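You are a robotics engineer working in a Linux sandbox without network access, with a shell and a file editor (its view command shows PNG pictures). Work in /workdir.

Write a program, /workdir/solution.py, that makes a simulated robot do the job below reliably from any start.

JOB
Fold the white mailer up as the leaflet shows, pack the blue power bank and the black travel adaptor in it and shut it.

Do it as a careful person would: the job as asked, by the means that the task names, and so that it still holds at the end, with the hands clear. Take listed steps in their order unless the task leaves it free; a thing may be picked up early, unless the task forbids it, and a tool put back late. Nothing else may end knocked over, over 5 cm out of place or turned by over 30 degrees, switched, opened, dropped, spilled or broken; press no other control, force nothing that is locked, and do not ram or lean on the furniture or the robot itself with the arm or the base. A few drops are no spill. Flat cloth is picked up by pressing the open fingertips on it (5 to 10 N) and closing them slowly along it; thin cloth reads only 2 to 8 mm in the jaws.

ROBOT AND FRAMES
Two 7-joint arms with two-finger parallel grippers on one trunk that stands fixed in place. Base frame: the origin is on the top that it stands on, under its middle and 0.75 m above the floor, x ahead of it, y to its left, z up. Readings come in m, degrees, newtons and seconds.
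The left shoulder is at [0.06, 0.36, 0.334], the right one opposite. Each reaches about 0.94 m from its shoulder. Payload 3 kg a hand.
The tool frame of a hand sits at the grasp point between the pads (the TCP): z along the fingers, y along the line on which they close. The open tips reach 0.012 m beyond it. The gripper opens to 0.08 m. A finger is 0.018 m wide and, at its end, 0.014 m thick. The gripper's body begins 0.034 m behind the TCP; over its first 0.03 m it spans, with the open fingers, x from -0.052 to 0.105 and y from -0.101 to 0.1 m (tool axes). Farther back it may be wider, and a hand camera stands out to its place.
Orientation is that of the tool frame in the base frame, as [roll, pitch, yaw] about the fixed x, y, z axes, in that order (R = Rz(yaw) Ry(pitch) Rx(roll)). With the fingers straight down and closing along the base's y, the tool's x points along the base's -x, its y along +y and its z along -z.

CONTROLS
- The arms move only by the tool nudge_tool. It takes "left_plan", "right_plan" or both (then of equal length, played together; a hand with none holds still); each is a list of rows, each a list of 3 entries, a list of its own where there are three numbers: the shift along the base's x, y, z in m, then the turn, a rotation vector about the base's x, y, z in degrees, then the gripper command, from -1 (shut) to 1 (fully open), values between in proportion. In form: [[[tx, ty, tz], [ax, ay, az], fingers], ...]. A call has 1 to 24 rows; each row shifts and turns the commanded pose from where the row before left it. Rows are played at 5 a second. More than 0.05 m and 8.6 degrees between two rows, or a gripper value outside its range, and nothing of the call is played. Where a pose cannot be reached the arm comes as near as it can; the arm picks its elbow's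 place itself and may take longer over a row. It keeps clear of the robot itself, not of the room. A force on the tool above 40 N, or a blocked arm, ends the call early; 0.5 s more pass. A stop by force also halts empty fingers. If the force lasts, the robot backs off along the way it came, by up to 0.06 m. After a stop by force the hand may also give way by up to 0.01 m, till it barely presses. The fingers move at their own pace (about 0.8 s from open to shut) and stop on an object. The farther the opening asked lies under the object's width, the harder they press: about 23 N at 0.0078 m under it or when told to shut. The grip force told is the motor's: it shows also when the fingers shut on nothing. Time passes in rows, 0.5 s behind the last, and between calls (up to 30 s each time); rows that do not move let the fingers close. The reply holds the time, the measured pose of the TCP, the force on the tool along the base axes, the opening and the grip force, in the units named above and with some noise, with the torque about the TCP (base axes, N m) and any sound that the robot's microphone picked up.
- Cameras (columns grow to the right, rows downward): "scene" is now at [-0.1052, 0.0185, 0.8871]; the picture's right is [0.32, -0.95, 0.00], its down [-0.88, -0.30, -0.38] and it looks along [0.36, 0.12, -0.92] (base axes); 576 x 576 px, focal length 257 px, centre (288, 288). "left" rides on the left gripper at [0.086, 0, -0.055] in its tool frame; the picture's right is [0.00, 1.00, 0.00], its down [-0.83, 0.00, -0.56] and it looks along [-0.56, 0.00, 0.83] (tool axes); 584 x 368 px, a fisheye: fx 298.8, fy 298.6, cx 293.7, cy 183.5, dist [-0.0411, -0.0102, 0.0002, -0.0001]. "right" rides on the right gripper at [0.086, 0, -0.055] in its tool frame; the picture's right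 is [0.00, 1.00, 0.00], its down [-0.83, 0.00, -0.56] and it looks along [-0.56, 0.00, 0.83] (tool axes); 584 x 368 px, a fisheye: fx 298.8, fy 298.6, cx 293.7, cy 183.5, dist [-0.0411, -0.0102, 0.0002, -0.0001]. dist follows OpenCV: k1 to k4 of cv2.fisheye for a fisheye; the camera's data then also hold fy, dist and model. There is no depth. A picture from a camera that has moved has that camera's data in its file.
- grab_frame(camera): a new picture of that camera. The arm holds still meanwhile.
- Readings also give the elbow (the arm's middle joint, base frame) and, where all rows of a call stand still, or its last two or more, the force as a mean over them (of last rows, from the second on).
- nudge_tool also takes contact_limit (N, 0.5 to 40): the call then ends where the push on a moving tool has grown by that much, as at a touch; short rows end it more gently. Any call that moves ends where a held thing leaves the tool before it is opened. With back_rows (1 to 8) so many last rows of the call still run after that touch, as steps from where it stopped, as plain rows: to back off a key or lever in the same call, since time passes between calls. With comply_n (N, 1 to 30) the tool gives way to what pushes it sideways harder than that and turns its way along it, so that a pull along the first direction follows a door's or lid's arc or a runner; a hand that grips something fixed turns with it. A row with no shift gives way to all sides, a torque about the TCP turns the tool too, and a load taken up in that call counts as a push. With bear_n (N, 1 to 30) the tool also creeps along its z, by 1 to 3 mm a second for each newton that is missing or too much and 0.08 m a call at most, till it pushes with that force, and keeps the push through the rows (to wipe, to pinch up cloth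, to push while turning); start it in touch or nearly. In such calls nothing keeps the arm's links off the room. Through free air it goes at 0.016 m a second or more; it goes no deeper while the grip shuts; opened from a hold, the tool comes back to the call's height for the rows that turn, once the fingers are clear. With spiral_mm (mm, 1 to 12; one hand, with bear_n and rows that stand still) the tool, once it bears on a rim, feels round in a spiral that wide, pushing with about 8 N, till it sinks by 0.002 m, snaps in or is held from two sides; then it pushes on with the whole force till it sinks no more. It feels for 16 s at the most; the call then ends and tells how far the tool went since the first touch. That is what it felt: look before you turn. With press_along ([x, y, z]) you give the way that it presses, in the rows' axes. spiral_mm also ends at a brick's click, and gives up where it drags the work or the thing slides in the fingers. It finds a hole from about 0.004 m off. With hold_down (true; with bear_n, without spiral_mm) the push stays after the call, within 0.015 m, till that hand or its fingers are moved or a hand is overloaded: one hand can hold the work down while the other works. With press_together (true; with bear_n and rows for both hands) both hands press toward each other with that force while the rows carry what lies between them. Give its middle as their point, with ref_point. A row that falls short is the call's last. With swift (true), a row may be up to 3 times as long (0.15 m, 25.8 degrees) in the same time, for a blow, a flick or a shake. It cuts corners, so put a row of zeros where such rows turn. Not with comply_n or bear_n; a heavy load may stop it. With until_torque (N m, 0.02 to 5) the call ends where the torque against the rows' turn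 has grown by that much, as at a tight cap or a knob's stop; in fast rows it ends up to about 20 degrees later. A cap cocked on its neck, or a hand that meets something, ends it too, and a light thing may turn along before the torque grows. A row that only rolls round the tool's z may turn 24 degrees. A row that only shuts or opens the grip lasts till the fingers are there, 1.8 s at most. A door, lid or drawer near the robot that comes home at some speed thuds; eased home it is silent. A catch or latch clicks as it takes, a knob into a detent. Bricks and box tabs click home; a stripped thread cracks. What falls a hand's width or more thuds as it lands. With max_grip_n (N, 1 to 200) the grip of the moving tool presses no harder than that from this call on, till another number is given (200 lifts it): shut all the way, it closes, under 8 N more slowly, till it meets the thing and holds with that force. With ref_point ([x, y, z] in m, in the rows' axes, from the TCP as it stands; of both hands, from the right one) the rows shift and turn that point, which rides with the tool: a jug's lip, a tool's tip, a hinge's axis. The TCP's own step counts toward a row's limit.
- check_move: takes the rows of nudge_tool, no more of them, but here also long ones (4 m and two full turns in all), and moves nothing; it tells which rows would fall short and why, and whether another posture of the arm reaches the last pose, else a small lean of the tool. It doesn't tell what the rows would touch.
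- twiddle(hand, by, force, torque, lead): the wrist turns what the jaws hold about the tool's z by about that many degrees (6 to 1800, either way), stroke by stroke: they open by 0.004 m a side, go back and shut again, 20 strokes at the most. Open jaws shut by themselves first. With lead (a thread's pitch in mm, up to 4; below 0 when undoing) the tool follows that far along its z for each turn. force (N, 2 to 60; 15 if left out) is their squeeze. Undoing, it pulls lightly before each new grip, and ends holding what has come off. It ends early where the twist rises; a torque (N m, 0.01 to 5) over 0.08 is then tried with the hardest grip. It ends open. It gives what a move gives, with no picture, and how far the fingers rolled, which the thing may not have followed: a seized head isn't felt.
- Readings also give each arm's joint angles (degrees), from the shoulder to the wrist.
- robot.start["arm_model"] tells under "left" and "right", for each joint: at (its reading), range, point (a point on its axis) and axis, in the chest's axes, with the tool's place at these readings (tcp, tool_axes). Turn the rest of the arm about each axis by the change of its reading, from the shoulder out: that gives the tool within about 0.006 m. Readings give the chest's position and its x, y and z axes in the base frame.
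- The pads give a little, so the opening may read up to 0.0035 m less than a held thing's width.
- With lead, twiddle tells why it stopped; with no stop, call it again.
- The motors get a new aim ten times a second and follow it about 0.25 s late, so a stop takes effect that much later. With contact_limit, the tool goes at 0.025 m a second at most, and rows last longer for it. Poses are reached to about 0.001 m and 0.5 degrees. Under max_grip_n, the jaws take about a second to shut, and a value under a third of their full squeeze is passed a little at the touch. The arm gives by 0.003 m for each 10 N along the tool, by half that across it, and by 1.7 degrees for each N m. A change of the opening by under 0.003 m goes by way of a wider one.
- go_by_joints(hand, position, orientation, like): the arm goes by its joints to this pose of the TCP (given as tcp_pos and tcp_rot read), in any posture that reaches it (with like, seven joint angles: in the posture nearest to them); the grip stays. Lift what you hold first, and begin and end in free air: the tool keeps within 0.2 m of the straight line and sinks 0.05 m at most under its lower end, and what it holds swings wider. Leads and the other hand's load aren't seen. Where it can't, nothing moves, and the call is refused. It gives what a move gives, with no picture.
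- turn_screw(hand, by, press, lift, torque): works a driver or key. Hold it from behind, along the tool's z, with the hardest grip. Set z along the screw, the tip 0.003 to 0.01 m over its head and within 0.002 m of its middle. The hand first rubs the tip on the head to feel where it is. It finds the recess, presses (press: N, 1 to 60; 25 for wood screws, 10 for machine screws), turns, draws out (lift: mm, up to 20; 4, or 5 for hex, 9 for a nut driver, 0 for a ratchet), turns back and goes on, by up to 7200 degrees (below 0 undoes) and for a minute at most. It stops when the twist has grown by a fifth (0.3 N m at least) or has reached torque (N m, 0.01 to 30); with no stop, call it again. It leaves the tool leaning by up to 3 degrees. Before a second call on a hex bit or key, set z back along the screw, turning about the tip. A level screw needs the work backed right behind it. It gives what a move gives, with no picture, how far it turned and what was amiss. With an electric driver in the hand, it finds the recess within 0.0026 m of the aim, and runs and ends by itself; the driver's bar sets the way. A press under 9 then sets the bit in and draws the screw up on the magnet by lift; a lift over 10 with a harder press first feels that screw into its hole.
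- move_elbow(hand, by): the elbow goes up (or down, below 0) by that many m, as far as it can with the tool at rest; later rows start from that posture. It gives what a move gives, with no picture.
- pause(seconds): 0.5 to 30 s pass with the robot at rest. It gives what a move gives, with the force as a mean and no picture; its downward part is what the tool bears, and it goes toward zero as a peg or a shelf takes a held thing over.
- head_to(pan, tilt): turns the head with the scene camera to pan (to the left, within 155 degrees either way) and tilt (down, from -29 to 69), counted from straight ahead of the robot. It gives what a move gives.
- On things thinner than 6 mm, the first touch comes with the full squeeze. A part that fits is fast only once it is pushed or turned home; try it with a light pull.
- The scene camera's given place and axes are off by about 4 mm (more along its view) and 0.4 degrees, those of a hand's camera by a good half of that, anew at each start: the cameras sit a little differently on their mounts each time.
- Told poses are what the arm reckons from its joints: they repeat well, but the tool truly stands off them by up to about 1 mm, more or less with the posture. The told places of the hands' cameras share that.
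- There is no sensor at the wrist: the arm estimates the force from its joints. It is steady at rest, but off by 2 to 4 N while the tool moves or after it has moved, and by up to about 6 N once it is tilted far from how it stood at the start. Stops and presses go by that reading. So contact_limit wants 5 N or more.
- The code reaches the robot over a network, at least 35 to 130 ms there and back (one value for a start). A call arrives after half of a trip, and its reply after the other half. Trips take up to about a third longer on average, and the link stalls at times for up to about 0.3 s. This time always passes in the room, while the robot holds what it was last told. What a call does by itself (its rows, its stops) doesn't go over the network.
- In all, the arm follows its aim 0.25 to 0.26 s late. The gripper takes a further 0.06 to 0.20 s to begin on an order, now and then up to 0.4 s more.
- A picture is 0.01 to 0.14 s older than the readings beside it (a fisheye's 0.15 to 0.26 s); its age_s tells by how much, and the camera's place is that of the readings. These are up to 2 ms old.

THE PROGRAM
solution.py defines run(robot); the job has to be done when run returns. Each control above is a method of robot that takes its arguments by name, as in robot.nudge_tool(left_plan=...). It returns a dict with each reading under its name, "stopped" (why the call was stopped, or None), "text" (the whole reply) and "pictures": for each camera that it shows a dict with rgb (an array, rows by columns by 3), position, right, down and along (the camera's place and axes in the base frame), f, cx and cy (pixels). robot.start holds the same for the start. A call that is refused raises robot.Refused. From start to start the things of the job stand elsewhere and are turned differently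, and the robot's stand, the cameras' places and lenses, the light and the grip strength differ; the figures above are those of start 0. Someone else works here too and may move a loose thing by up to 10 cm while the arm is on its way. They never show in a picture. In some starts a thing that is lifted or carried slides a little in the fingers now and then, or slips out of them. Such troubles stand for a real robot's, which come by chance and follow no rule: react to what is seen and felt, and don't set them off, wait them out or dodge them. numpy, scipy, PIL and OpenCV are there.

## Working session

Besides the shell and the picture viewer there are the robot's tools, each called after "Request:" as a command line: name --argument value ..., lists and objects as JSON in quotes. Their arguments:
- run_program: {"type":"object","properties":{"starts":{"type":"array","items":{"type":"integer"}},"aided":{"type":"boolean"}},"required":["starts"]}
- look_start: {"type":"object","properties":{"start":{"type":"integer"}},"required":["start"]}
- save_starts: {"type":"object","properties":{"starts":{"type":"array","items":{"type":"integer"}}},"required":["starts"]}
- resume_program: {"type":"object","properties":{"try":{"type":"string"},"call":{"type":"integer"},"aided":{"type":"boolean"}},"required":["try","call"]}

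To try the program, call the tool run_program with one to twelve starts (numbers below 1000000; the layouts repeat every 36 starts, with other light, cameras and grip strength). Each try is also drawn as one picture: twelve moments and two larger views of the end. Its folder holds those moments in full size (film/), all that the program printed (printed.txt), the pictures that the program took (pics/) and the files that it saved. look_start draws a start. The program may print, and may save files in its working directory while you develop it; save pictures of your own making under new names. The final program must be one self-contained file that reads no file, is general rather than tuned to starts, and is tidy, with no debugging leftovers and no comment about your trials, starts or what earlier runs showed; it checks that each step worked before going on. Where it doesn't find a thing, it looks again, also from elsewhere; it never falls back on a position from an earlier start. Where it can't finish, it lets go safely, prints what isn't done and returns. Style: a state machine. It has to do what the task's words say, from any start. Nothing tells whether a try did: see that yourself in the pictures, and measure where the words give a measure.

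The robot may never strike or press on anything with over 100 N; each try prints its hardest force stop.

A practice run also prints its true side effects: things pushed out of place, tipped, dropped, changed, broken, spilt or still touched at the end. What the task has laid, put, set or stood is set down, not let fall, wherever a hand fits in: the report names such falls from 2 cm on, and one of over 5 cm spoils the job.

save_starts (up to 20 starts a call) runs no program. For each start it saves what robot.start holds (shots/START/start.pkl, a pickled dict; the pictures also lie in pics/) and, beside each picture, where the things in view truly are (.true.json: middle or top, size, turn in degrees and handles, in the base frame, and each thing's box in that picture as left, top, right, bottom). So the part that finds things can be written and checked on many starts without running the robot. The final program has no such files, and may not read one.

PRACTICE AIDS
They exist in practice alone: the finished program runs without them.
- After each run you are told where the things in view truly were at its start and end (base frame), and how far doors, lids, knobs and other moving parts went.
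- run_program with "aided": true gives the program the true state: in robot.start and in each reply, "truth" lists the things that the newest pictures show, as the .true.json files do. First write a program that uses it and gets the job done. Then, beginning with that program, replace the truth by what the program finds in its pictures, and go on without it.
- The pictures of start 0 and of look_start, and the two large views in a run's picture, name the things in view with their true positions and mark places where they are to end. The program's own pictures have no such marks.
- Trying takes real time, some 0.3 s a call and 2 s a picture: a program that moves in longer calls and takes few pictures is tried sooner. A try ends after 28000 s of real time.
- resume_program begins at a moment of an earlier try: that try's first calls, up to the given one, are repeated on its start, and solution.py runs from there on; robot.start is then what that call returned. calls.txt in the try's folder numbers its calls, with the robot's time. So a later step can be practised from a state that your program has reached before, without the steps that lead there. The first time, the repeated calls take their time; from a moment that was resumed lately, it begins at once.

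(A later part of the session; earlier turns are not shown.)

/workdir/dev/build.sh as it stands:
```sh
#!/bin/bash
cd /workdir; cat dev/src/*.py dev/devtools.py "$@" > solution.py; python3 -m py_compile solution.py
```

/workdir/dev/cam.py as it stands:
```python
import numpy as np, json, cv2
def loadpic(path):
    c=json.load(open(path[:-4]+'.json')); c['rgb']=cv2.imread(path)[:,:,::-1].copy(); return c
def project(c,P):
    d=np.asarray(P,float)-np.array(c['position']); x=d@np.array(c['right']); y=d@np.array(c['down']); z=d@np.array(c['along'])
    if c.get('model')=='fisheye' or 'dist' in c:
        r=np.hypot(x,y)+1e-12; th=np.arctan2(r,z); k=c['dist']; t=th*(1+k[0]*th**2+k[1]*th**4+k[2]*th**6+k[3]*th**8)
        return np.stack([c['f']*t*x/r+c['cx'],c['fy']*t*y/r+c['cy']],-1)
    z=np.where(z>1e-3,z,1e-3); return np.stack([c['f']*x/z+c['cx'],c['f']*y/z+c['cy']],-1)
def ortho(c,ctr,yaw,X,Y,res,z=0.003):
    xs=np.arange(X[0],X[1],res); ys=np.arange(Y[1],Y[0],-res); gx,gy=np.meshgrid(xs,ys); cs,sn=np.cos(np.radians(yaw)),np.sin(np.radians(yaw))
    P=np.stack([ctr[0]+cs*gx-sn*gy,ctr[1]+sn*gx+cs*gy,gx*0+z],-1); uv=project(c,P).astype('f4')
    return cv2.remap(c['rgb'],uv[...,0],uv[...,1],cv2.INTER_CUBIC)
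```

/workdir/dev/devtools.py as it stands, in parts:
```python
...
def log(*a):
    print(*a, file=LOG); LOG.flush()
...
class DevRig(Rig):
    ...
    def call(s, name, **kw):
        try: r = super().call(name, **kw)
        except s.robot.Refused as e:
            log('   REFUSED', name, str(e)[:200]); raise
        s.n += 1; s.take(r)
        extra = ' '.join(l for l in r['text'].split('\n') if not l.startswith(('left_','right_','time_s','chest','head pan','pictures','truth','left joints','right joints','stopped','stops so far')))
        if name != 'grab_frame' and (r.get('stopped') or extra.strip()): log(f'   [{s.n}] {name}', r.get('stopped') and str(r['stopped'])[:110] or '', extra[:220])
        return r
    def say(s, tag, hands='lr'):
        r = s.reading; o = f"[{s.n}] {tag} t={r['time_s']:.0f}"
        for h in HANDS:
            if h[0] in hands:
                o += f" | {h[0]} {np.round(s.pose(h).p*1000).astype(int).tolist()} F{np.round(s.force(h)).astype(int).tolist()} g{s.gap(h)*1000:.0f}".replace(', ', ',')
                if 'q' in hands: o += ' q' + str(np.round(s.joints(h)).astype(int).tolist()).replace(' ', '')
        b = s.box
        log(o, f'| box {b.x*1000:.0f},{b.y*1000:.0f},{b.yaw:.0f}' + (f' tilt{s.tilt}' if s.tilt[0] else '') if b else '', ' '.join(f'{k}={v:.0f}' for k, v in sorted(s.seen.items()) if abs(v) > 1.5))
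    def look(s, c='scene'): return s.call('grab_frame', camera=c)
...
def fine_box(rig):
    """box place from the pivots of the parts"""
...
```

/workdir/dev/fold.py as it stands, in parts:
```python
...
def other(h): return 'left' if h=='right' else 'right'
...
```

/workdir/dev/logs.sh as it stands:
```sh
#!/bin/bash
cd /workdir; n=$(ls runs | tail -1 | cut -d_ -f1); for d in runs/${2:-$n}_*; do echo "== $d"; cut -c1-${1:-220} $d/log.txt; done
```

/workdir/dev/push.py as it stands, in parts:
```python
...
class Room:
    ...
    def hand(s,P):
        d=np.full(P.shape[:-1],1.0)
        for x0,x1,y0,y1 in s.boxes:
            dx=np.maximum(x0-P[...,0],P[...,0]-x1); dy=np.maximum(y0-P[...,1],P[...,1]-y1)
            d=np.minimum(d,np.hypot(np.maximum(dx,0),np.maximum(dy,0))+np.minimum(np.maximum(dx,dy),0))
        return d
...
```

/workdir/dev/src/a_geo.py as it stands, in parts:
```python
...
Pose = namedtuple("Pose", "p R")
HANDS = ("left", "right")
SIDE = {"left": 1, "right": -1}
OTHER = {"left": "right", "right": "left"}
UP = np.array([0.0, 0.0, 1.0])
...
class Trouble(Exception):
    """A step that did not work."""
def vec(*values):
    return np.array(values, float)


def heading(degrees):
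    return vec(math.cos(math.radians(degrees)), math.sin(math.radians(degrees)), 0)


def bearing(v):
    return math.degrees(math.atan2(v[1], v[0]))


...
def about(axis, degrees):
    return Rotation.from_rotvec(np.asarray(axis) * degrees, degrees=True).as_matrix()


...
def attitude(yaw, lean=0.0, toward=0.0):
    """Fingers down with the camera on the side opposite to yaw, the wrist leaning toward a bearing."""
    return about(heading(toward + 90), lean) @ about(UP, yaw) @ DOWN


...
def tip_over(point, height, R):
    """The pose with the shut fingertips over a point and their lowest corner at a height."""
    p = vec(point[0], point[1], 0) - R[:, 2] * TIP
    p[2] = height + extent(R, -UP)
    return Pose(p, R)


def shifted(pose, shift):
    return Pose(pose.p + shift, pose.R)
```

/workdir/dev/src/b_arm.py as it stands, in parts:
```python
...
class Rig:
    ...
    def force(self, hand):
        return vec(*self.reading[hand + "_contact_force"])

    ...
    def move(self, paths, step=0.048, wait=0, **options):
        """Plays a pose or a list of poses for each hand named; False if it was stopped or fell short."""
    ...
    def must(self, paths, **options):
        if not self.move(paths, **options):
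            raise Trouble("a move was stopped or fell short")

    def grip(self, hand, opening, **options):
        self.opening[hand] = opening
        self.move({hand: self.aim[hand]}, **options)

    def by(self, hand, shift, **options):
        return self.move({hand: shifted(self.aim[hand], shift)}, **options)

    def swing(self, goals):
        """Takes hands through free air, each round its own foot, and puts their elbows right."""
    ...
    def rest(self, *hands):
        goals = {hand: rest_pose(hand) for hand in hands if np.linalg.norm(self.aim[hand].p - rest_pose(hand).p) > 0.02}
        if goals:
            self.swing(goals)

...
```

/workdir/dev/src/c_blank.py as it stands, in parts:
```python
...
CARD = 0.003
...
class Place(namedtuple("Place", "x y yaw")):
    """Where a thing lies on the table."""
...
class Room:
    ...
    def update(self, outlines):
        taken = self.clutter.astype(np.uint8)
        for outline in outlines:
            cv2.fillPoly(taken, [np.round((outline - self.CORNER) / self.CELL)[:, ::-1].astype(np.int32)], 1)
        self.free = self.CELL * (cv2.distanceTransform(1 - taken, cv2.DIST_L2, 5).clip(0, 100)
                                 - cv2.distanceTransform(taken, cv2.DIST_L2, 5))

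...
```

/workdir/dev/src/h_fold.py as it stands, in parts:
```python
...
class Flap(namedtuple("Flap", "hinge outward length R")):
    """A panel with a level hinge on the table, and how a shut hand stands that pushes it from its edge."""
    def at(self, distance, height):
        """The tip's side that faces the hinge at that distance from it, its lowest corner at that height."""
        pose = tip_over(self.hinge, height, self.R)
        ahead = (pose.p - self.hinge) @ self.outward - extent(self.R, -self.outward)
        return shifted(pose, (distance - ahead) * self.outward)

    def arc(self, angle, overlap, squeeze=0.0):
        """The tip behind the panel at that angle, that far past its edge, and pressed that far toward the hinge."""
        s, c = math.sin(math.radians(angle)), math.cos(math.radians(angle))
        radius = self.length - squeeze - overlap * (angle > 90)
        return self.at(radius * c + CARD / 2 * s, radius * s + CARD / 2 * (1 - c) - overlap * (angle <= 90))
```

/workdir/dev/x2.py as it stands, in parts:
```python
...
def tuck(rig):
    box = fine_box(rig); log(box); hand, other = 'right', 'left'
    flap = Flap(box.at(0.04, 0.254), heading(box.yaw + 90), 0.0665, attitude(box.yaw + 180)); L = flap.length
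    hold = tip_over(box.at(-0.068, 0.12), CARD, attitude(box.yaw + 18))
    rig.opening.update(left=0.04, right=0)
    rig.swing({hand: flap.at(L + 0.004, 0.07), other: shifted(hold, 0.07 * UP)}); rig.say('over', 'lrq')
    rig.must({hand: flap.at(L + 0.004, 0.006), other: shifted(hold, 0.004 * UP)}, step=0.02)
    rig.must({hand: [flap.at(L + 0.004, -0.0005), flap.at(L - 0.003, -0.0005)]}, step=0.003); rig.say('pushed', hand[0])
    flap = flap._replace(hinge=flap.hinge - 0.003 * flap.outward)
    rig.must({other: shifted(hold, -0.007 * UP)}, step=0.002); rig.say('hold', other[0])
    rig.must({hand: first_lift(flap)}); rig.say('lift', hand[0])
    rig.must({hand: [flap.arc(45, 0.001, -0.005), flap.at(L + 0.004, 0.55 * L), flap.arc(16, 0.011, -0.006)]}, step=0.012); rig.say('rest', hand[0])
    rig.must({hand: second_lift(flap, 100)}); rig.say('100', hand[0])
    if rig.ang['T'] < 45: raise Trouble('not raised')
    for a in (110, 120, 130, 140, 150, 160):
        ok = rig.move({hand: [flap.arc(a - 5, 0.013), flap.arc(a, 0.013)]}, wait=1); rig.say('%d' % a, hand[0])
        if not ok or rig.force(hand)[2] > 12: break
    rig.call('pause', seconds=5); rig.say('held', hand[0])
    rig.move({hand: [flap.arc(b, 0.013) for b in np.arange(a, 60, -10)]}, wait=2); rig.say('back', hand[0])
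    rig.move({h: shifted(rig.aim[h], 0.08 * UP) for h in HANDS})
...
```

```bash
cd /workdir; cat > tmp/t.py <<'EOF'
import sys; sys.path.insert(0,'dev')
from cam import *
ims=[]
for n,tcp in (('122',(0.4988,-0.1,0.1155)),('126',(0.5,-0.1006,0.1157)),('128',(0.5006,-0.1004,0.1152)),('135',(0.5002,-0.1006,0.1159))):
    c=loadpic(f'runs/033_start9/pics/{n}_left.png')
    xs=np.arange(0.14,-0.14,-0.0005); zs=np.arange(0.2,-0.02,-0.0005); gx,gz=np.meshgrid(xs,zs)
    P=np.stack([tcp[0]+gx,tcp[1]+0*gx,tcp[2]-0.0124+gz],-1); uv=project(c,P).astype('f4')
    im=cv2.remap(c['rgb'],uv[...,0],uv[...,1],cv2.INTER_CUBIC)[:,:,::-1].copy()
    for x in np.arange(-0.12,0.13,0.02):
        u=int(round((0.14-x)/0.0005)); cv2.line(im,(u,0),(u,439),(0,255,0) if abs(x)<1e-6 else (0,120,255),1); cv2.putText(im,'%d'%round(x*1000),(u-12,435),0,0.35,(0,0,255),1)
    for z in np.arange(0,0.2,0.02):
        v=int(round((0.2-z)/0.0005)); cv2.line(im,(0,v),(559,v),(0,120,255),1); cv2.putText(im,'%d'%round(z*1000),(2,v-2),0,0.35,(0,0,255),1)
    im0=cv2.remap(c['rgb'],uv[...,0],uv[...,1],cv2.INTER_CUBIC)[:,:,::-1]
    ims.append(cv2.addWeighted(im,0.4,im0,0.6,0))
cv2.imwrite('tmp/a.png',np.vstack([np.hstack(ims[:2]),np.hstack(ims[2:])]))
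EOF
python3 tmp/t.py
```

```text
(no output)
```

View /workdir/tmp/a.png

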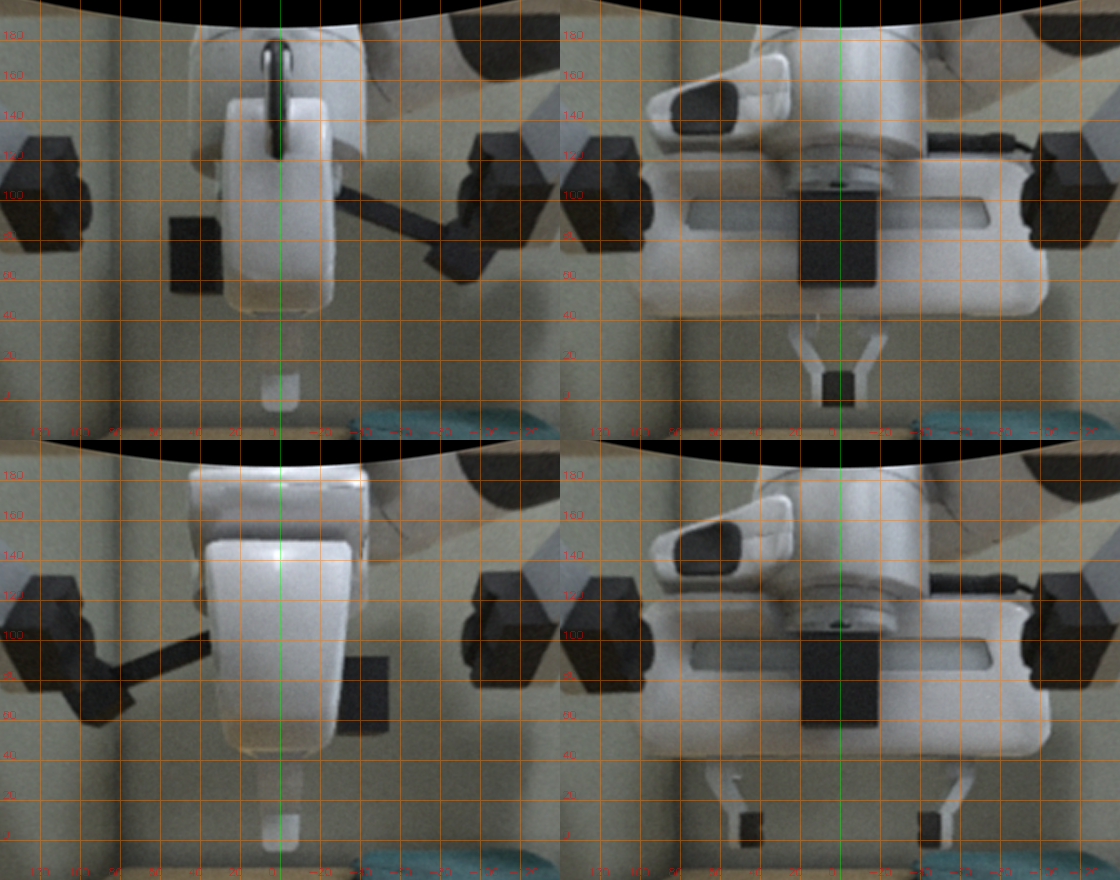

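```bash
cd /workdir; cat > dev/x5.py <<'EOF'
def on_lid(box, beta, lam, s, d, X, short=0.0):
    b, l = math.radians(beta), math.radians(lam)
    Y = 0.0615 + (0.0725 - short) * math.cos(b) + s * math.cos(l) - d * math.sin(l)
    z = 0.0015 + (0.0725 - short) * math.sin(b) + s * math.sin(l) + d * math.cos(l)
    return box.at(X, Y, z)
def back_wall(rig):
    box = fine_box(rig); log(box)
    def pin(box, beta, short=0.0): return Pose(on_lid(box, beta, 0, 0.062, 0.030, 0.082, short), attitude(box.yaw + 90))
    rig.opening.update(left=0.04, right=0.03)
    rig.swing({'right': shifted(pin(box, 0), 0.08 * UP)})
    rig.must({'right': pin(box, 0)}, step=0.02); rig.grip('right', 0)
    box = Place(0.15, 0, -90)
    rig.must({'right': pin(box, 0)}, step=0.01); rig.say('moved', 'r')
    hold = tip_over(box.at(-0.055, -0.038), CARD, attitude(box.yaw + 90))
    rig.swing({'left': shifted(hold, 0.09 * UP)}); rig.say('over', 'lq')
    rig.must({'left': shifted(hold, 0.004 * UP)}, step=0.02)
    rig.must({'left': shifted(hold, -0.007 * UP)}, step=0.002); rig.say('hold')
    last = 0
    for beta in (30, 60, 90, 120, 135, 145, 155):
        ok = rig.move({'right': [pin(box, b, 0.0015 * min(1, b / 30)) for b in np.arange(last + 5, beta + 1, 5)]}, wait=1); last = beta; rig.say('beta %d' % beta)
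        if not ok: break
    rig.call('pause', seconds=5); rig.say('held')
    rig.move({'right': [pin(box, b, 0.0005) for b in np.arange(last - 5, 87, -5)]}, wait=2); rig.say('back')
    rig.must({'left': shifted(hold, 0.1 * UP)}, step=0.02); rig.say('up')
    rig.rest('left')
    rig.must({'right': pin(Place(0.305, -0.015, -90), 90)}, step=0.012); rig.say('slid', 'r')
    rig.grip('right', 0.03); rig.by('right', 0.07 * UP); rig.rest('right'); rig.look(); rig.say('look', '')
def first_lift(flap, top=45, bias=0.003):
    return [flap.arc(a, 0.0005, bias) for a in np.linspace(0, top, 10)]
def second_lift(flap, top, bias=0.002):
    return [flap.arc(a, 0.011, bias) for a in [16, 16, 22, 28, 34, 40, 47, 54, 62, 70] + list(range(80, top + 1, 10))]
def front_wall(rig):
    box = fine_box(rig); log(box); hand, other = 'right', 'left'
    flap = Flap(box.at(0.045, -0.0615), heading(box.yaw - 90), 0.0725, attitude(box.yaw + 180)); L = flap.length
    hold = tip_over(box.at(-0.18, -0.005), CARD, attitude(box.yaw))
    rig.opening.update(left=0.07, right=0)
    rig.swing({hand: flap.at(L + 0.004, 0.09), other: shifted(hold, 0.09 * UP)}); rig.say('over', 'lrq')
    rig.must({hand: flap.at(L + 0.004, 0.006), other: shifted(hold, 0.004 * UP)}, step=0.02)
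    rig.must({other: shifted(hold, -0.008 * UP)}, step=0.002); rig.say('hold', other[0])
    rig.must({hand: [flap.at(L + 0.004, -0.0005), flap.at(L - 0.006, -0.0005)]}, step=0.003); rig.say('pushed')
    rig.must({hand: first_lift(flap, 45, 0.006)}); rig.say('lift', hand[0])
    rig.must({hand: [flap.arc(45, 0.001, -0.005), flap.at(L + 0.004, 0.55 * L), flap.arc(16, 0.011, -0.006)]}, step=0.012); rig.say('rest', hand[0])
    rig.must({hand: second_lift(flap, 100, 0.004)}); rig.say('100', hand[0])
    if rig.ang['F'] < 45: raise Trouble('not raised')
    def over(a): return flap._replace(R=attitude(box.yaw + 180, max(0, a - 100) / 4, box.yaw - 90)).arc(a, 0.013)
    for a in (110, 120, 130, 140, 150, 155):
        ok = rig.move({hand: [over(a - 5), over(a)]}, wait=1); rig.say('%d' % a, hand[0])
        if not ok or rig.force(hand)[2] > 12: break
    rig.call('pause', seconds=5); rig.say('held', hand[0])
    rig.move({hand: [over(b) for b in np.arange(a, 60, -10)]}, wait=2); rig.say('back', hand[0])
    rig.move({h: shifted(rig.aim[h], 0.09 * UP) for h in HANDS})
def experiment(robot):
    rig = DevRig(robot); rig.look()
    back_wall(rig)
    front_wall(rig)
    rig.rest(*HANDS); rig.look(); rig.say('look', '')
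EOF
dev/build.sh dev/x5.py
```

```text
(no output)
```

Request:
resume_program --try "031_start9" --call 91 --aided true

```text
start 9: the program ran to its end; ended at 229 s after 30 calls; force stops 4, the hardest at 43 N; side effects: post box left roll is still touched; post box left inner is still touched; picture: runs/034_start9/film.png
truly, at the start (base frame, m): white mailer middle [0.078, 0.155, 0.002], turned -91.0 degrees; blue power bank middle [0.261, 0.551, 0.011], turned 72.0 degrees; white mailer inside top [0.082, 0.155, 0.003], turned -91.0 degrees; black travel adaptor middle [0.256, -0.165, 0.013], turned 87.0 degrees; yellow long-sleeved t-shirt middle [0.565, 0.044, 0.024], its own corners (two of the hem, then the upper outer ends) [[0.627, 0.084, 0.009], [0.631, 0.043, 0.006], [0.601, -0.035, 0.008], [0.488, 0.052, 0.006]], the middle of its top edge [0.589, -0.039, 0.006], 18% lying open; red t-shirt middle [0.552, 0.34, 0.023], its own corners (two of the hem, then the upper outer ends) [[0.636, 0.308, 0.007], [0.553, 0.295, 0.026], [0.521, 0.387, 0.006], [0.629, 0.224, 0.006]], the middle of its top edge [0.461, 0.346, 0.008], 25% lying open; laundry tray middle [0.56, 0.19, 0.02], turned -90.0 degrees; white mailer tuck flap middle [0.365, 0.149, 0.002], turned to -0.0 degrees (shut 90.0, open 0.0); mailer leaflet middle [0.591, 0.748, 0.133], turned -91.0 degrees; white mailer left lid wing middle [0.275, 0.26, 0.002], turned to 0.0 degrees (shut 90.0, open 0.0); white mailer right lid wing middle [0.27, 0.041, 0.002], turned to 0.0 degrees (shut 90.0, open 0.0); white mailer lid middle [0.272, 0.151, 0.002], turned to -0.0 degrees (shut 90.0, open 0.0); white mailer left back ear middle [0.177, 0.271, 0.002], turned to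 0.0 degrees (shut 90.0, open 0.0); white mailer left inner wall middle [0.082, 0.364, 0.002], turned to 0.0 degrees (shut 90.0, open 0.0); white mailer right back ear middle [0.171, 0.035, 0.002], turned to 0.0 degrees (shut 90.0, open 0.0)
truly, at the end (base frame, m): white mailer middle [0.285, -0.012, 0.002], turned -91.0 degrees; blue power bank middle [0.261, 0.551, 0.011], turned 72.0 degrees; white mailer inside top [0.289, -0.012, 0.003], turned -91.0 degrees; black travel adaptor middle [0.181, 0.719, 0.013], turned -18.0 degrees; white mailer left wall top middle [0.289, 0.158, 0.002], turned to -0.5 degrees (shut 90.0, open 0.0); white mailer left inner wall middle [0.289, 0.197, 0.002], turned to 0.5 degrees (shut 90.0, open 0.0); white mailer left outer wall middle [0.288, 0.118, 0.002], turned to 0.0 degrees (shut 90.0, open 0.0); white mailer front wall middle [0.188, -0.01, 0.002], turned to 0.8 degrees (shut 90.0, open 0.0); white mailer right front ear middle [0.187, -0.127, 0.003], turned to 1.0 degrees (shut 90.0, open 0.0); white mailer left back ear middle [0.363, 0.105, 0.034], turned to -1.4 degrees (shut 90.0, open 0.0); white mailer left front ear middle [0.191, 0.108, 0.002], turned to 0.8 degrees (shut 90.0, open 0.0); white mailer right outer wall middle [0.283, -0.142, 0.002], turned to 0.0 degrees (shut 90.0, open 0.0); white mailer back wall middle [0.361, -0.013, 0.035], turned to 67.3 degrees (shut 90.0, open 0.0); white mailer left lid wing middle [0.44, 0.069, 0.086], turned to 86.8 degrees (shut 90.0, open 0.0); white mailer right back ear middle [0.359, -0.131, 0.034], turned to -1.4 degrees (shut 90.0, open 0.0); white mailer lid middle [0.434, -0.014, 0.059], turned to -76.6 degrees (shut 90.0, open 0.0)
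truly, parts that move: white mailer tuck flap turns from 90 (shut) to 0 (open) degrees: -0 at the start, -0 to 93 on the way, 92.8 at the end; white mailer left lid wing turns from 90 (shut) to 0 (open) degrees: 0 at the start, 0 to 87.1 on the way, 86.8 at the end; white mailer right lid wing turns from 90 (shut) to 0 (open) degrees: 0 at the start, 0 to 91 on the way, 88.5 at the end; white mailer lid turns from 90 (shut) to 0 (open) degrees: -0 at the start, -140 to -0 on the way, -76.6 at the end; white mailer left back ear turns from 90 (shut) to 0 (open) degrees: 0 at the start, -7.4 to 0.3 on the way, -1.4 at the end; white mailer left inner wall turns from 90 (shut) to 0 (open) degrees: 0 at the start, 0 to 0.5 on the way, 0.5 at the end; white mailer right back ear turns from 90 (shut) to 0 (open) degrees: 0 at the start, -7.4 to 0.1 on the way, -1.4 at the end; white mailer right inner wall turns from 90 (shut) to 0 (open) degrees: -0 at the start, -0 to -0 on the way, 0 at the end
```

```bash
cd /workdir; dev/logs.sh
```

```text
== runs/034_start9
Place(x=np.float64(0.12127155081927823), y=np.float64(-0.0028699147256211277), yaw=-90.93893788786319)
[6] moved t=182 | r [346,-83,32] F[2,0,0] g3 | box 150,-1,-90 T=93 lw=87 rw=90
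[8] over t=187 | l [112,55,105] F[0,0,0] g40 q[78,-8,3,172,2,16,79] | box 150,-1,-90 T=93 lw=87 rw=90
[10] hold t=190 | l [112,55,15] F[-2,5,24] g40 | r [346,-83,32] F[2,1,0] g3 | box 150,-1,-90 T=93 lw=87 rw=90
[11] beta 30 t=192 | l [112,55,16] F[-2,7,25] g40 | r [338,-84,67] F[6,-4,-6] g3 | box 149,-1,-90 tilt(2, 0.004) B=20 F=2 L=-20 T=93 lw=87 rw=90
[12] beta 60 t=194 | l [112,55,16] F[-2,6,22] g40 | r [312,-84,94] F[8,-4,-2] g3 | box 149,-1,-90 B=55 L=-53 T=93 lw=87 rw=90
[13] beta 90 t=196 | l [112,55,16] F[-3,5,23] g40 | r [276,-84,106] F[6,-6,8] g3 | box 149,-1,-90 B=86 L=-85 T=93 lw=87 rw=90
[14] beta 120 t=198 | l [112,55,16] F[-2,4,23] g40 | r [239,-83,97] F[1,-7,12] g3 | box 149,-1,-90 B=117 L=-117 T=93 lw=87 rw=91
[15] beta 135 t=200 | l [112,55,16] F[-2,5,23] g40 | r [223,-83,84] F[-1,-4,8] g3 | box 149,-1,-90 B=133 L=-134 T=93 lw=87 rw=91
[16] beta 145 t=201 | l [112,55,16] F[-3,5,23] g40 | r [218,-83,78] F[7,-9,18] g3 | box 149,-1,-90 B=139 L=-140 T=93 lbe=-7 lw=87 rbe=-7 rw=91
   [17] nudge_tool stopped in row 2 (right hand): the force on the tool passed its limit at 43 N (the readings are from after the 
[17] beta 155 t=202 | l [112,55,16] F[1,2,1] g40 | r [218,-81,79] F[0,0,8] g3 | box 148,0,-90 B=137 L=-139 T=93 lbe=-5 lw=87 rbe=-5 rw=90
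[18] held t=207 | l [112,55,16] F[0,1,0] g40 | r [218,-81,79] F[2,0,6] g3 | box 148,1,-90 B=137 L=-139 T=93 lbe=-5 lw=87 rbe=-5 rw=90
   [19] nudge_tool stopped in row 2 (right hand): the force on the tool passed its limit at 40 N (the readings are from after the 
[19] back t=208 | l [112,55,16] F[0,0,-1] g40 | r [218,-80,79] F[2,-3,5] g3 | box 146,1,-90 B=137 L=-139 T=93 lbe=-5 lw=87 rbe=-5 rw=90
[20] up t=210 | l [112,55,122] F[0,1,-1] g40 | r [218,-80,79] F[2,0,4] g3 | box 147,2,-90 B=137 L=-139 T=93 lbe=-4 lw=87 rbe=-4 rw=90
   [21] nudge_tool stopped in row 4 (right hand): the force on the tool passed its limit at 40 N (the readings are from after the 
[23] slid t=218 | r [432,-96,103] F[0,0,0] g3 | box 286,-13,-91 tilt(2, 0.005) B=71 L=-75 T=93 lw=87 rw=89
[27] look t=222 | box 286,-12,-91 lw=87 rw=88
Place(x=0.286, y=-0.012, yaw=-91.0)
[28] over t=225 | l [284,168,105] F[0,1,1] g70 q[10,-12,39,174,27,17,-68] | r [136,-53,102] F[2,1,0] g0 q[56,-7,22,170,8,18,-17] | box 286,-12,-91 B=68 L=-76 lw=87
   [30] nudge_tool stopped in row 6 (left hand): the force on the tool passed its limit at 43 N (the readings are from after the  
Traceback (most recent call last):
  File "solution.py", line 747, in run
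    try: experiment(robot)
         ~~~~~~~~~~^^^^^^^
  File "solution.py", line 818, in experiment
    front_wall(rig)
    ~~~~~~~~~~^^^^^
  File "solution.py", line 802, in front_wall
    rig.must({other: shifted(hold, -0.008 * UP)}, step=0.002); rig.say('hold', other[0])
    ~~~~~~~~^^^^^^^^^^^^^^^^^^^^^^^^^^^^^^^^^^^^^^^^^^^^^^^^^
  File "solution.py", line 243, in must
    raise Trouble("a move was stopped or fell short")
<run_path>.Trouble: a move was stopped or fell short
```

```bash
cd /workdir; sed -n 1,200p runs/034_start9/calls.txt | tail -34 | head -14; cat > dev/x6.py <<'EOF'
def on_lid(box, beta, lam, s, d, X, short=0.0):
    b, l = math.radians(beta), math.radians(lam)
    Y = 0.0615 + (0.0725 - short) * math.cos(b) + s * math.cos(l) - d * math.sin(l)
    z = 0.0015 + (0.0725 - short) * math.sin(b) + s * math.sin(l) + d * math.cos(l)
    return box.at(X, Y, z)
def experiment(robot):
    rig = DevRig(robot); box = Place(0.15, 0, -90); rig.opening['left'] = 0.04
    def pin(beta, lam=0, short=0.0005): return Pose(on_lid(box, beta, lam, 0.062, 0.030, 0.082, short), about(heading(box.yaw), lam) @ attitude(box.yaw + 90))
    b0, l0 = 0, 0
    for hold in (3, 3, 20, 60):
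        rig.move({'right': [pin(b, l) for b, l in np.linspace((b0, l0), (138, 3), 20)]}, wait=1); rig.say('deep')
        for _ in range(0, hold, 30): rig.call('pause', seconds=min(30, hold))
        rig.say('held %d' % hold, 'r')
        rig.move({'right': [pin(b, l) for b, l in np.linspace((138, 3), (80, 0), 10)]}, wait=1); rig.say('back', 'r')
        rig.grip('right', 0.012); rig.call('pause', seconds=1); rig.say('free', '')
        rig.call('pause', seconds=10); rig.say('free 10 s', '')
        b0, l0 = rig.ang['B'], rig.ang['B'] + rig.ang['L']
        rig.move({'right': pin(b0, l0, 0)}); rig.grip('right', 0)
EOF
dev/build.sh dev/x6.py
```

```text
88 168.0 s nudge_tool
89 169.7 s nudge_tool
90 173.2 s nudge_tool
91 173.3 s grab_frame
92 173.4 s grab_frame
93 175.6 s nudge_tool
94 177.9 s go_by_joints
95 179.3 s nudge_tool
96 180.4 s nudge_tool
97 181.8 s nudge_tool
98 184.6 s nudge_tool
99 187.1 s go_by_joints
100 188.6 s nudge_tool
101 190.4 s nudge_tool
```

Request:
resume_program --try "034_start9" --call 101 --aided true

```text
start 9: the program ran to its end; ended at 370 s after 33 calls; force stops 0; side effects: post box is still touched; post box right dust is still touched; picture: runs/035_start9/film.png
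truly, at the start (base frame, m): white mailer middle [0.078, 0.155, 0.002], turned -91.0 degrees; blue power bank middle [0.261, 0.551, 0.011], turned 72.0 degrees; white mailer inside top [0.082, 0.155, 0.003], turned -91.0 degrees; black travel adaptor middle [0.256, -0.165, 0.013], turned 87.0 degrees; yellow long-sleeved t-shirt middle [0.565, 0.044, 0.024], its own corners (two of the hem, then the upper outer ends) [[0.627, 0.084, 0.009], [0.631, 0.043, 0.006], [0.601, -0.035, 0.008], [0.488, 0.052, 0.006]], the middle of its top edge [0.589, -0.039, 0.006], 18% lying open; red t-shirt middle [0.552, 0.34, 0.023], its own corners (two of the hem, then the upper outer ends) [[0.636, 0.308, 0.007], [0.553, 0.295, 0.026], [0.521, 0.387, 0.006], [0.629, 0.224, 0.006]], the middle of its top edge [0.461, 0.346, 0.008], 25% lying open; laundry tray middle [0.56, 0.19, 0.02], turned -90.0 degrees; white mailer tuck flap middle [0.365, 0.149, 0.002], turned to -0.0 degrees (shut 90.0, open 0.0); mailer leaflet middle [0.591, 0.748, 0.133], turned -91.0 degrees; white mailer left lid wing middle [0.275, 0.26, 0.002], turned to 0.0 degrees (shut 90.0, open 0.0); white mailer right lid wing middle [0.27, 0.041, 0.002], turned to 0.0 degrees (shut 90.0, open 0.0); white mailer lid middle [0.272, 0.151, 0.002], turned to -0.0 degrees (shut 90.0, open 0.0); white mailer left back ear middle [0.177, 0.271, 0.002], turned to 0.0 degrees (shut 90.0, open 0.0); white mailer left inner wall middle [0.082, 0.364, 0.002], turned to 0.0 degrees (shut 90.0, open 0.0); white mailer right back ear middle [0.171, 0.035, 0.002], turned to 0.0 degrees (shut 90.0, open 0.0)
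truly, at the end (base frame, m): white mailer middle [0.15, -0.001, 0.002], turned -90.0 degrees; blue power bank middle [0.261, 0.551, 0.011], turned 72.0 degrees; white mailer inside top [0.154, -0.001, 0.003], turned -90.0 degrees; black travel adaptor middle [0.181, 0.719, 0.013], turned -18.0 degrees; white mailer right lid wing middle [0.3, -0.082, 0.086], turned to 89.9 degrees (shut 90.0, open 0.0); white mailer front wall middle [0.052, -0.002, 0.002], turned to 1.0 degrees (shut 90.0, open 0.0); white mailer left outer wall middle [0.149, 0.129, 0.002], turned to 0.1 degrees (shut 90.0, open 0.0); white mailer left front ear middle [0.053, 0.116, 0.002], turned to 0.3 degrees (shut 90.0, open 0.0); white mailer lid middle [0.294, 0.0, 0.059], turned to -81.9 degrees (shut 90.0, open 0.0); white mailer tuck flap middle [0.358, 0.001, 0.081], turned to 92.7 degrees (shut 90.0, open 0.0); white mailer right back ear middle [0.224, -0.118, 0.035], turned to -1.1 degrees (shut 90.0, open 0.0); white mailer left wall top middle [0.149, 0.169, 0.002], turned to -0.0 degrees (shut 90.0, open 0.0); white mailer back wall middle [0.224, 0.0, 0.036], turned to 71.0 degrees (shut 90.0, open 0.0); white mailer left back ear middle [0.223, 0.117, 0.035], turned to -1.1 degrees (shut 90.0, open 0.0); white mailer left inner wall middle [0.149, 0.208, 0.002], turned to -0.0 degrees (shut 90.0, open 0.0); white mailer left lid wing middle [0.299, 0.084, 0.086], turned to 86.8 degrees (shut 90.0, open 0.0)
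truly, parts that move: white mailer tuck flap turns from 90 (shut) to 0 (open) degrees: -0 at the start, -0 to 93 on the way, 92.7 at the end; white mailer left lid wing turns from 90 (shut) to 0 (open) degrees: 0 at the start, 0 to 87.1 on the way, 86.8 at the end; white mailer right lid wing turns from 90 (shut) to 0 (open) degrees: 0 at the start, 0 to 91 on the way, 89.9 at the end; white mailer lid turns from 90 (shut) to 0 (open) degrees: -0 at the start, -135.9 to -0 on the way, -81.9 at the end; white mailer left back ear turns from 90 (shut) to 0 (open) degrees: 0 at the start, -5.6 to 0.3 on the way, -1.1 at the end; white mailer left inner wall turns from 90 (shut) to 0 (open) degrees: 0 at the start, 0 to 0 on the way, -0 at the end; white mailer right back ear turns from 90 (shut) to 0 (open) degrees: 0 at the start, -5.6 to 0.1 on the way, -1.1 at the end; white mailer right inner wall turns from 90 (shut) to 0 (open) degrees: -0 at the start, -0 to -0 on the way, -0 at the end
```

```bash
cd /workdir; dev/logs.sh
```

```text
== runs/035_start9
[1] deep t=195 | l [112,55,15] F[-2,5,21] g40 | r [218,-82,83] F[4,-4,5] g3 | box 149,-1,-90 B=137 L=-136 T=93 lbe=-4 lw=87 rbe=-4 rw=91
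[2] held 3 t=199 | r [219,-82,83] F[5,-6,3] g3 | box 149,-1,-90 B=137 L=-135 T=93 lbe=-4 lw=87 rbe=-4 rw=91
[3] back t=202 | r [287,-82,102] F[1,0,-1] g3 | box 150,-1,-90 B=80 L=-81 T=93 lw=87 rw=90
[5] free t=204 | box 150,-1,-90 B=66 L=-81 T=93 lw=87 rw=89
[6] free 10 s t=215 | box 150,-1,-90 B=66 L=-81 T=93 lw=87 rw=89
[9] deep t=221 | l [112,54,15] F[-1,4,20] g40 | r [219,-82,84] F[-1,-7,11] g3 | box 150,-1,-90 B=137 L=-135 T=93 lbe=-5 lw=87 rbe=-5 rw=91
[10] held 3 t=225 | r [219,-82,84] F[5,-4,1] g3 | box 150,-1,-90 B=137 L=-135 T=93 lbe=-6 lw=87 rbe=-6 rw=91
[11] back t=228 | r [286,-82,103] F[1,0,0] g3 | box 150,-1,-90 B=80 L=-81 T=93 lw=87 rw=90
[13] free t=230 | box 150,-1,-90 B=69 L=-81 T=93 lw=87 rw=89
[14] free 10 s t=241 | box 150,-1,-90 B=69 L=-81 T=93 lw=87 rw=89
[17] deep t=248 | l [112,54,16] F[-2,3,20] g40 | r [219,-83,82] F[2,-5,6] g3 | box 150,-1,-90 B=137 L=-136 T=93 lbe=-4 lw=87 rbe=-4 rw=91
[18] held 20 t=268 | r [219,-83,82] F[4,-5,2] g3 | box 149,-1,-90 B=137 L=-136 T=93 lbe=-4 lw=87 rbe=-4 rw=91
[19] back t=271 | r [286,-82,103] F[0,-1,-4] g3 | box 150,-1,-90 B=81 L=-82 T=93 lw=87 rw=90
[21] free t=274 | box 150,-1,-90 B=70 L=-81 T=93 lw=87 rw=89
[22] free 10 s t=284 | box 150,-1,-90 B=70 L=-81 T=93 lw=87 rw=89
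[25] deep t=291 | l [112,54,16] F[0,3,23] g40 | r [218,-82,83] F[-1,-5,10] g3 | box 150,-1,-90 B=137 L=-136 T=93 lbe=-6 lw=87 rbe=-6 rw=91
[27] held 60 t=352 | r [219,-82,84] F[4,-3,0] g3 | box 150,-1,-90 B=136 L=-134 T=93 lbe=-4 lw=87 rbe=-4 rw=91
[28] back t=355 | r [286,-82,102] F[0,-1,-4] g3 | box 150,-1,-90 B=80 L=-81 T=93 lw=87 rw=90
[30] free t=358 | box 150,-1,-90 B=70 L=-81 T=93 lw=87 rw=89
[31] free 10 s t=368 | box 150,-1,-90 B=70 L=-81 T=93 lw=87 rw=89
```

```bash
cd /workdir; cat > dev/steps.py <<'EOF'
def on_lid(box, beta, lam, s, d, X, short=0.0):
    b, l = math.radians(beta), math.radians(lam)
    Y = 0.0615 + (0.0725 - short) * math.cos(b) + s * math.cos(l) - d * math.sin(l)
    z = 0.0015 + (0.0725 - short) * math.sin(b) + s * math.sin(l) + d * math.cos(l)
    return box.at(X, Y, z)
def crank(rig, box):
    def pin(box, beta, short=0.0005): return Pose(on_lid(box, beta, 0, 0.062, 0.030, 0.082, short), attitude(box.yaw + 90))
    for first in (0, 80):
        rig.must({'right': [pin(box, b) for b in np.arange(first + 7, 137.5, 6.5)] + [pin(box, 137)]}, wait=1); rig.say('deep')
        rig.call('pause', seconds=4)
        rig.must({'right': [pin(box, b) for b in np.linspace(130, 80, 7)]})
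    rig.by('left', 0.03 * UP, step=0.015); rig.by('left', 0.2 * UP); rig.say('up')
    rig.rest('left')
    rig.must({'right': pin(Place(0.305, -0.015, -90), 80, 0)}, step=0.012); rig.say('slid', 'r')
    rig.grip('right', 0.03); rig.by('right', 0.1 * UP); rig.rest('right'); rig.look(); rig.say('look', '')
def first_lift(flap, top=45, bias=0.003):
    return [flap.arc(a, 0.0005, bias) for a in np.linspace(0, top, 10)]
def second_lift(flap, top, bias=0.002):
    return [flap.arc(a, 0.011, bias) for a in [16, 16, 22, 28, 34, 40, 47, 54, 62, 70] + list(range(80, top + 1, 10))]
def front_wall(rig):
    box = fine_box(rig); log(box); hand, other = 'right', 'left'
    flap = Flap(box.at(0.045, -0.0615), heading(box.yaw - 90), 0.0725, attitude(box.yaw + 180)); L = flap.length
    hold = tip_over(box.at(-0.18, -0.005), CARD, attitude(box.yaw))
    rig.opening.update(left=0.07, right=0)
    rig.swing({hand: flap.at(L + 0.004, 0.1), other: shifted(hold, 0.1 * UP)}); rig.say('over', 'lrq')
    rig.must({hand: flap.at(L + 0.004, 0.006), other: shifted(hold, 0.004 * UP)}, step=0.02)
    rig.must({other: shifted(hold, -0.006 * UP)}, step=0.002); rig.say('hold', other[0])
    rig.must({hand: [flap.at(L + 0.004, -0.0005), flap.at(L - 0.006, -0.0005)]}, step=0.003); rig.say('pushed')
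    rig.must({hand: first_lift(flap, 45, 0.006)}); rig.say('lift', hand[0])
    rig.must({hand: [flap.arc(45, 0.001, -0.005), flap.at(L + 0.004, 0.55 * L), flap.arc(16, 0.011, -0.006)]}, step=0.012); rig.say('rest', hand[0])
    rig.must({hand: second_lift(flap, 100, 0.004)}); rig.say('100', hand[0])
    if rig.ang['F'] < 45: raise Trouble('not raised')
    def over(a): return flap.arc(a, 0.013)
    for again in range(2):
        for a in (120, 130, 136, 140):
            ok = rig.move({hand: [over(a - 10), over(a - 5), over(a)]} if a == 120 else {hand: over(a)}, wait=1); rig.say('%d' % a, hand[0])
            if not ok or rig.force(hand)[2] > 12: break
        rig.call('pause', seconds=4); rig.say('held', hand[0])
        rig.move({hand: [over(b) for b in np.arange(a, 60, -10)]}, wait=2); rig.say('back', hand[0])
        if again == 0: rig.move({hand: [over(b) for b in (80, 90, 100)]})
    rig.move({h: shifted(rig.aim[h], 0.1 * UP) for h in HANDS})
def ear(rig, box, hand, sy, top=152):
    sx = -SIDE[hand]
    def fork(e, height=0.048, dY=0):
        u = heading(box.yaw) * sx * math.cos(math.radians(e)) - heading(box.yaw + 90) * sy * math.sin(math.radians(e))
        return tip_over(box.at(sx * 0.090, sy * (0.0615 + dY)) + 0.044 * u, height, attitude(bearing(-u)))
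    rig.opening[hand] = 0.05
    rig.swing({hand: fork(0, 0.15, 0.012)})
    rig.must({hand: fork(0, 0.05, 0.012)}, step=0.02)
    rig.opening[hand] = 0.012
    rig.must({hand: fork(0)}, step=0.003); rig.grip(hand, 0, max_grip_n=12); rig.say('pinched', hand[0])
    rig.must({hand: [fork(e) for e in np.linspace(0, 90, 12)]}); rig.say('90', hand[0])
    ok = rig.move({hand: [fork(e) for e in np.linspace(90, top, 9)]}, wait=1); rig.say('top', hand[0] + 'q')
    rig.call('pause', seconds=4)
    rig.must({hand: [fork(e) for e in np.linspace(top, 88, 9)]}); rig.say('back', hand[0])
    rig.grip(hand, 0.02); rig.by(hand, 0.11 * UP); rig.say('free', '')
def ears(rig):
    for hand in ('right', 'left'):
        other = OTHER[hand]; rig.look(); box = fine_box(rig); log(box)
        hold = tip_over(box.at(SIDE[hand] * 0.18, -0.005), CARD, attitude(box.yaw + 90 - 90 * SIDE[other]))
        rig.opening[other] = 0.07
        rig.swing({other: shifted(hold, 0.1 * UP)}); rig.must({other: shifted(hold, 0.004 * UP)}, step=0.02)
        rig.must({other: shifted(hold, -0.005 * UP)}, step=0.002); rig.say('hold', other[0] + 'q')
        for sy in (-1, 1): ear(rig, box, hand, sy)
        rig.by(other, 0.12 * UP); rig.rest(*HANDS)
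EOF
cat > dev/x7.py <<'EOF'
def experiment(robot):
    rig = DevRig(robot); rig.opening['left'] = 0.04
    crank(rig, Place(0.15, 0, -90))
    front_wall(rig)
    rig.rest(*HANDS); rig.look(); rig.say('look', '')
    ears(rig); rig.look(); rig.say('look', '')
EOF
dev/build.sh dev/steps.py dev/x7.py
```

```text
(no output)
```

Request:
resume_program --try "034_start9" --call 101 --aided true

```text
start 9: the program ran to its end; ended at 242 s after 22 calls; force stops 0; side effects: post box left roll is still touched; post box left inner is still touched; picture: runs/036_start9/film.png
truly, at the start (base frame, m): white mailer middle [0.078, 0.155, 0.002], turned -91.0 degrees; blue power bank middle [0.261, 0.551, 0.011], turned 72.0 degrees; white mailer inside top [0.082, 0.155, 0.003], turned -91.0 degrees; black travel adaptor middle [0.256, -0.165, 0.013], turned 87.0 degrees; yellow long-sleeved t-shirt middle [0.565, 0.044, 0.024], its own corners (two of the hem, then the upper outer ends) [[0.627, 0.084, 0.009], [0.631, 0.043, 0.006], [0.601, -0.035, 0.008], [0.488, 0.052, 0.006]], the middle of its top edge [0.589, -0.039, 0.006], 18% lying open; red t-shirt middle [0.552, 0.34, 0.023], its own corners (two of the hem, then the upper outer ends) [[0.636, 0.308, 0.007], [0.553, 0.295, 0.026], [0.521, 0.387, 0.006], [0.629, 0.224, 0.006]], the middle of its top edge [0.461, 0.346, 0.008], 25% lying open; laundry tray middle [0.56, 0.19, 0.02], turned -90.0 degrees; white mailer tuck flap middle [0.365, 0.149, 0.002], turned to -0.0 degrees (shut 90.0, open 0.0); mailer leaflet middle [0.591, 0.748, 0.133], turned -91.0 degrees; white mailer left lid wing middle [0.275, 0.26, 0.002], turned to 0.0 degrees (shut 90.0, open 0.0); white mailer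 right lid wing middle [0.27, 0.041, 0.002], turned to 0.0 degrees (shut 90.0, open 0.0); white mailer lid middle [0.272, 0.151, 0.002], turned to -0.0 degrees (shut 90.0, open 0.0); white mailer left back ear middle [0.177, 0.271, 0.002], turned to 0.0 degrees (shut 90.0, open 0.0); white mailer left inner wall middle [0.082, 0.364, 0.002], turned to 0.0 degrees (shut 90.0, open 0.0); white mailer right back ear middle [0.171, 0.035, 0.002], turned to 0.0 degrees (shut 90.0, open 0.0)
truly, at the end (base frame, m): white mailer middle [0.312, -0.013, 0.002], turned -86.0 degrees; blue power bank middle [0.261, 0.551, 0.011], turned 72.0 degrees; white mailer inside top [0.316, -0.013, 0.003], turned -86.0 degrees; black travel adaptor middle [0.181, 0.719, 0.013], turned -18.0 degrees; white mailer left wall top middle [0.3, 0.156, 0.002], turned to -0.3 degrees (shut 90.0, open 0.0); white mailer left inner wall middle [0.297, 0.195, 0.002], turned to 0.4 degrees (shut 90.0, open 0.0); white mailer left outer wall middle [0.303, 0.116, 0.002], turned to -0.0 degrees (shut 90.0, open 0.0); white mailer front wall middle [0.215, -0.02, 0.002], turned to 0.0 degrees (shut 90.0, open 0.0); white mailer left back ear middle [0.379, 0.109, 0.034], turned to -1.1 degrees (shut 90.0, open 0.0); white mailer right front ear middle [0.224, -0.138, 0.002], turned to 0.1 degrees (shut 90.0, open 0.0); white mailer left front ear middle [0.207, 0.097, 0.002], turned to 1.2 degrees (shut 90.0, open 0.0); white mailer right outer wall middle [0.321, -0.143, 0.002], turned to 0.4 degrees (shut 90.0, open 0.0); white mailer right wall top middle [0.324, -0.183, 0.002], turned to -0.3 degrees (shut 90.0, open 0.0); white mailer back wall middle [0.387, -0.008, 0.035], turned to 67.2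 degrees (shut 90.0, open 0.0); white mailer right back ear middle [0.396, -0.125, 0.034], turned to -1.2 degrees (shut 90.0, open 0.0); white mailer left lid wing middle [0.459, 0.081, 0.087], turned to 86.7 degrees (shut 90.0, open 0.0)
truly, parts that move: white mailer tuck flap turns from 90 (shut) to 0 (open) degrees: -0 at the start, -0 to 93 on the way, 93 at the end; white mailer left lid wing turns from 90 (shut) to 0 (open) degrees: 0 at the start, 0 to 87 on the way, 86.7 at the end; white mailer right lid wing turns from 90 (shut) to 0 (open) degrees: 0 at the start, 0 to 91.2 on the way, 88.6 at the end; white mailer lid turns from 90 (shut) to 0 (open) degrees: -0 at the start, -136.8 to -0 on the way, -75.8 at the end; white mailer left back ear turns from 90 (shut) to 0 (open) degrees: 0 at the start, -3.1 to 0.3 on the way, -1.1 at the end; white mailer left inner wall turns from 90 (shut) to 0 (open) degrees: 0 at the start, 0 to 1.8 on the way, 0.4 at the end; white mailer right back ear turns from 90 (shut) to 0 (open) degrees: 0 at the start, -3.1 to 0.1 on the way, -1.2 at the end; white mailer front wall turns from 90 (shut) to 0 (open) degrees: 0 at the start, 0 to 9 on the way, 0 at the end
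```

```bash
cd /workdir; dev/logs.sh
```

```text
== runs/036_start9
[1] deep t=196 | l [112,55,15] F[-2,7,24] g40 | r [220,-82,82] F[0,-7,9] g3 | box 149,-1,-90 B=136 L=-136 T=93 lbe=-2 lw=87 rbe=-2 rw=91
[4] deep t=205 | l [112,55,15] F[-2,6,23] g40 | r [221,-82,82] F[-1,-6,8] g3 | box 150,-1,-90 B=136 L=-137 T=93 lbe=-3 lw=87 rbe=-3 rw=91
[8] up t=214 | l [112,55,239] F[0,0,-1] g40 | r [287,-82,103] F[1,0,0] g3 | box 149,0,-90 B=78 L=-79 T=93 lw=87 rw=90
[11] slid t=222 | r [442,-96,103] F[1,0,0] g3 | box 297,-15,-90 B=73 L=-74 T=93 lw=87 rw=90
[15] look t=226 | box 297,-15,-90 lw=87 rw=89
Place(x=0.297, y=-0.015, yaw=-90.0)
[16] over t=230 | l [291,165,116] F[1,1,0] g70 q[36,-12,5,174,3,19,-52] | r [144,-60,113] F[1,0,0] g0 q[61,-10,16,172,9,18,-21] | box 297,-15,-90 B=70 L=-74 lw=87
[18] hold t=233 | l [293,165,15] F[-2,4,16] g70 | box 297,-15,-90 B=69 lw=87
[19] pushed t=235 | l [293,165,15] F[0,4,15] g70 | r [152,-61,12] F[-6,-2,1] g0 | box 299,-15,-89 B=69 lw=87
[20] lift t=237 | r [170,-62,58] F[-5,-3,0] g0 | box 313,-11,-86 tilt(11, 0.03) B=69 F=9 li=2 lo=2 lt=7 lw=87
[21] rest t=239 | r [145,-60,23] F[1,0,0] g0 | box 312,-13,-86 B=67 L=-76 lw=87
[22] 100 t=242 | r [229,-60,70] F[1,-1,-1] g0 | box 312,-13,-86 B=67 lw=87
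Traceback (most recent call last):
  File "solution.py", line 747, in run
    try: experiment(robot)
         ~~~~~~~~~~^^^^^^^
  File "solution.py", line 832, in experiment
    front_wall(rig)
    ~~~~~~~~~~^^^^^
  File "solution.py", line 795, in front_wall
    if rig.ang['F'] < 45: raise Trouble('not raised')
                          ^^^^^^^^^^^^^^^^^^^^^^^^^^^
<run_path>.Trouble: not raised
```

```bash
cd /workdir; python3 - <<'EOF'
s=open('dev/steps.py').read()
s=s.replace("pin(Place(0.305, -0.015, -90), 80, 0)","pin(Place(0.305, -0.035, -90), 73, 0)")
s=s.replace("box.at(0.045, -0.0615)","box.at(0.025, -0.0615)")
s=s.replace("hold = tip_over(box.at(-0.18, -0.005), CARD, attitude(box.yaw))\n    rig.opening.update(left=0.07, right=0)","hold = tip_over(box.at(-0.115, 0.042), CARD, attitude(box.yaw - 90, 4, box.yaw - 90))\n    rig.opening.update(left=0.07, right=0)")
s=s.replace("shifted(hold, -0.006 * UP)}, step=0.002); rig.say('hold', other[0])\n    rig.must({hand: [flap.at(L + 0.004, -0.0005), flap.at(L - 0.006, -0.0005)]}","shifted(hold, -0.007 * UP)}, step=0.002); rig.say('hold', other[0])\n    rig.must({hand: [flap.at(L + 0.004, -0.0005), flap.at(L - 0.004, -0.0005)]}")
s=s.replace("first_lift(flap, 45, 0.006)","first_lift(flap, 45, 0.004)").replace("second_lift(flap, 100, 0.004)","second_lift(flap, 100, 0.003)")
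open('dev/steps.py','w').write(s)
EOF
cat > dev/x7.py <<'EOF'
def experiment(robot):
    rig = DevRig(robot)
    def pin(box, beta, short=0.0005): return Pose(on_lid(box, beta, 0, 0.062, 0.030, 0.082, short), attitude(box.yaw + 90))
    rig.must({'right': pin(Place(0.305, -0.035, -90), 73, 0)}, step=0.012); rig.say('slid', 'r')
    rig.grip('right', 0.03); rig.by('right', 0.1 * UP); rig.rest('right'); rig.look(); rig.say('look', '')
    front_wall(rig)
    rig.rest(*HANDS); rig.look(); rig.say('look', '')
    box = fine_box(rig)
    hold = tip_over(box.at(-0.135, 0.0), CARD, attitude(box.yaw + 90))
    rig.opening['left'] = 0.06
    rig.swing({'left': shifted(hold, 0.1 * UP)}); rig.must({'left': shifted(hold, 0.004 * UP)}, step=0.02); rig.by('left', -0.007 * UP, step=0.002)
    rig.by('left', vec(0.307 - box.x, -box.y, 0), step=0.005); rig.say('carried', 'l'); rig.by('left', 0.12 * UP); rig.rest('left')
    ears(rig); rig.look(); rig.say('look', '')
EOF
dev/build.sh dev/steps.py dev/x7.py; grep -n "" runs/036_start9/calls.txt | sed -n 108,114p
```

```text
108:108 212.2 s nudge_tool
109:109 213.7 s nudge_tool
110:110 216.5 s nudge_tool
111:111 218.5 s go_by_joints
112:112 222.4 s nudge_tool
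113:113 223.4 s nudge_tool
114:114 224.5 s nudge_tool
```

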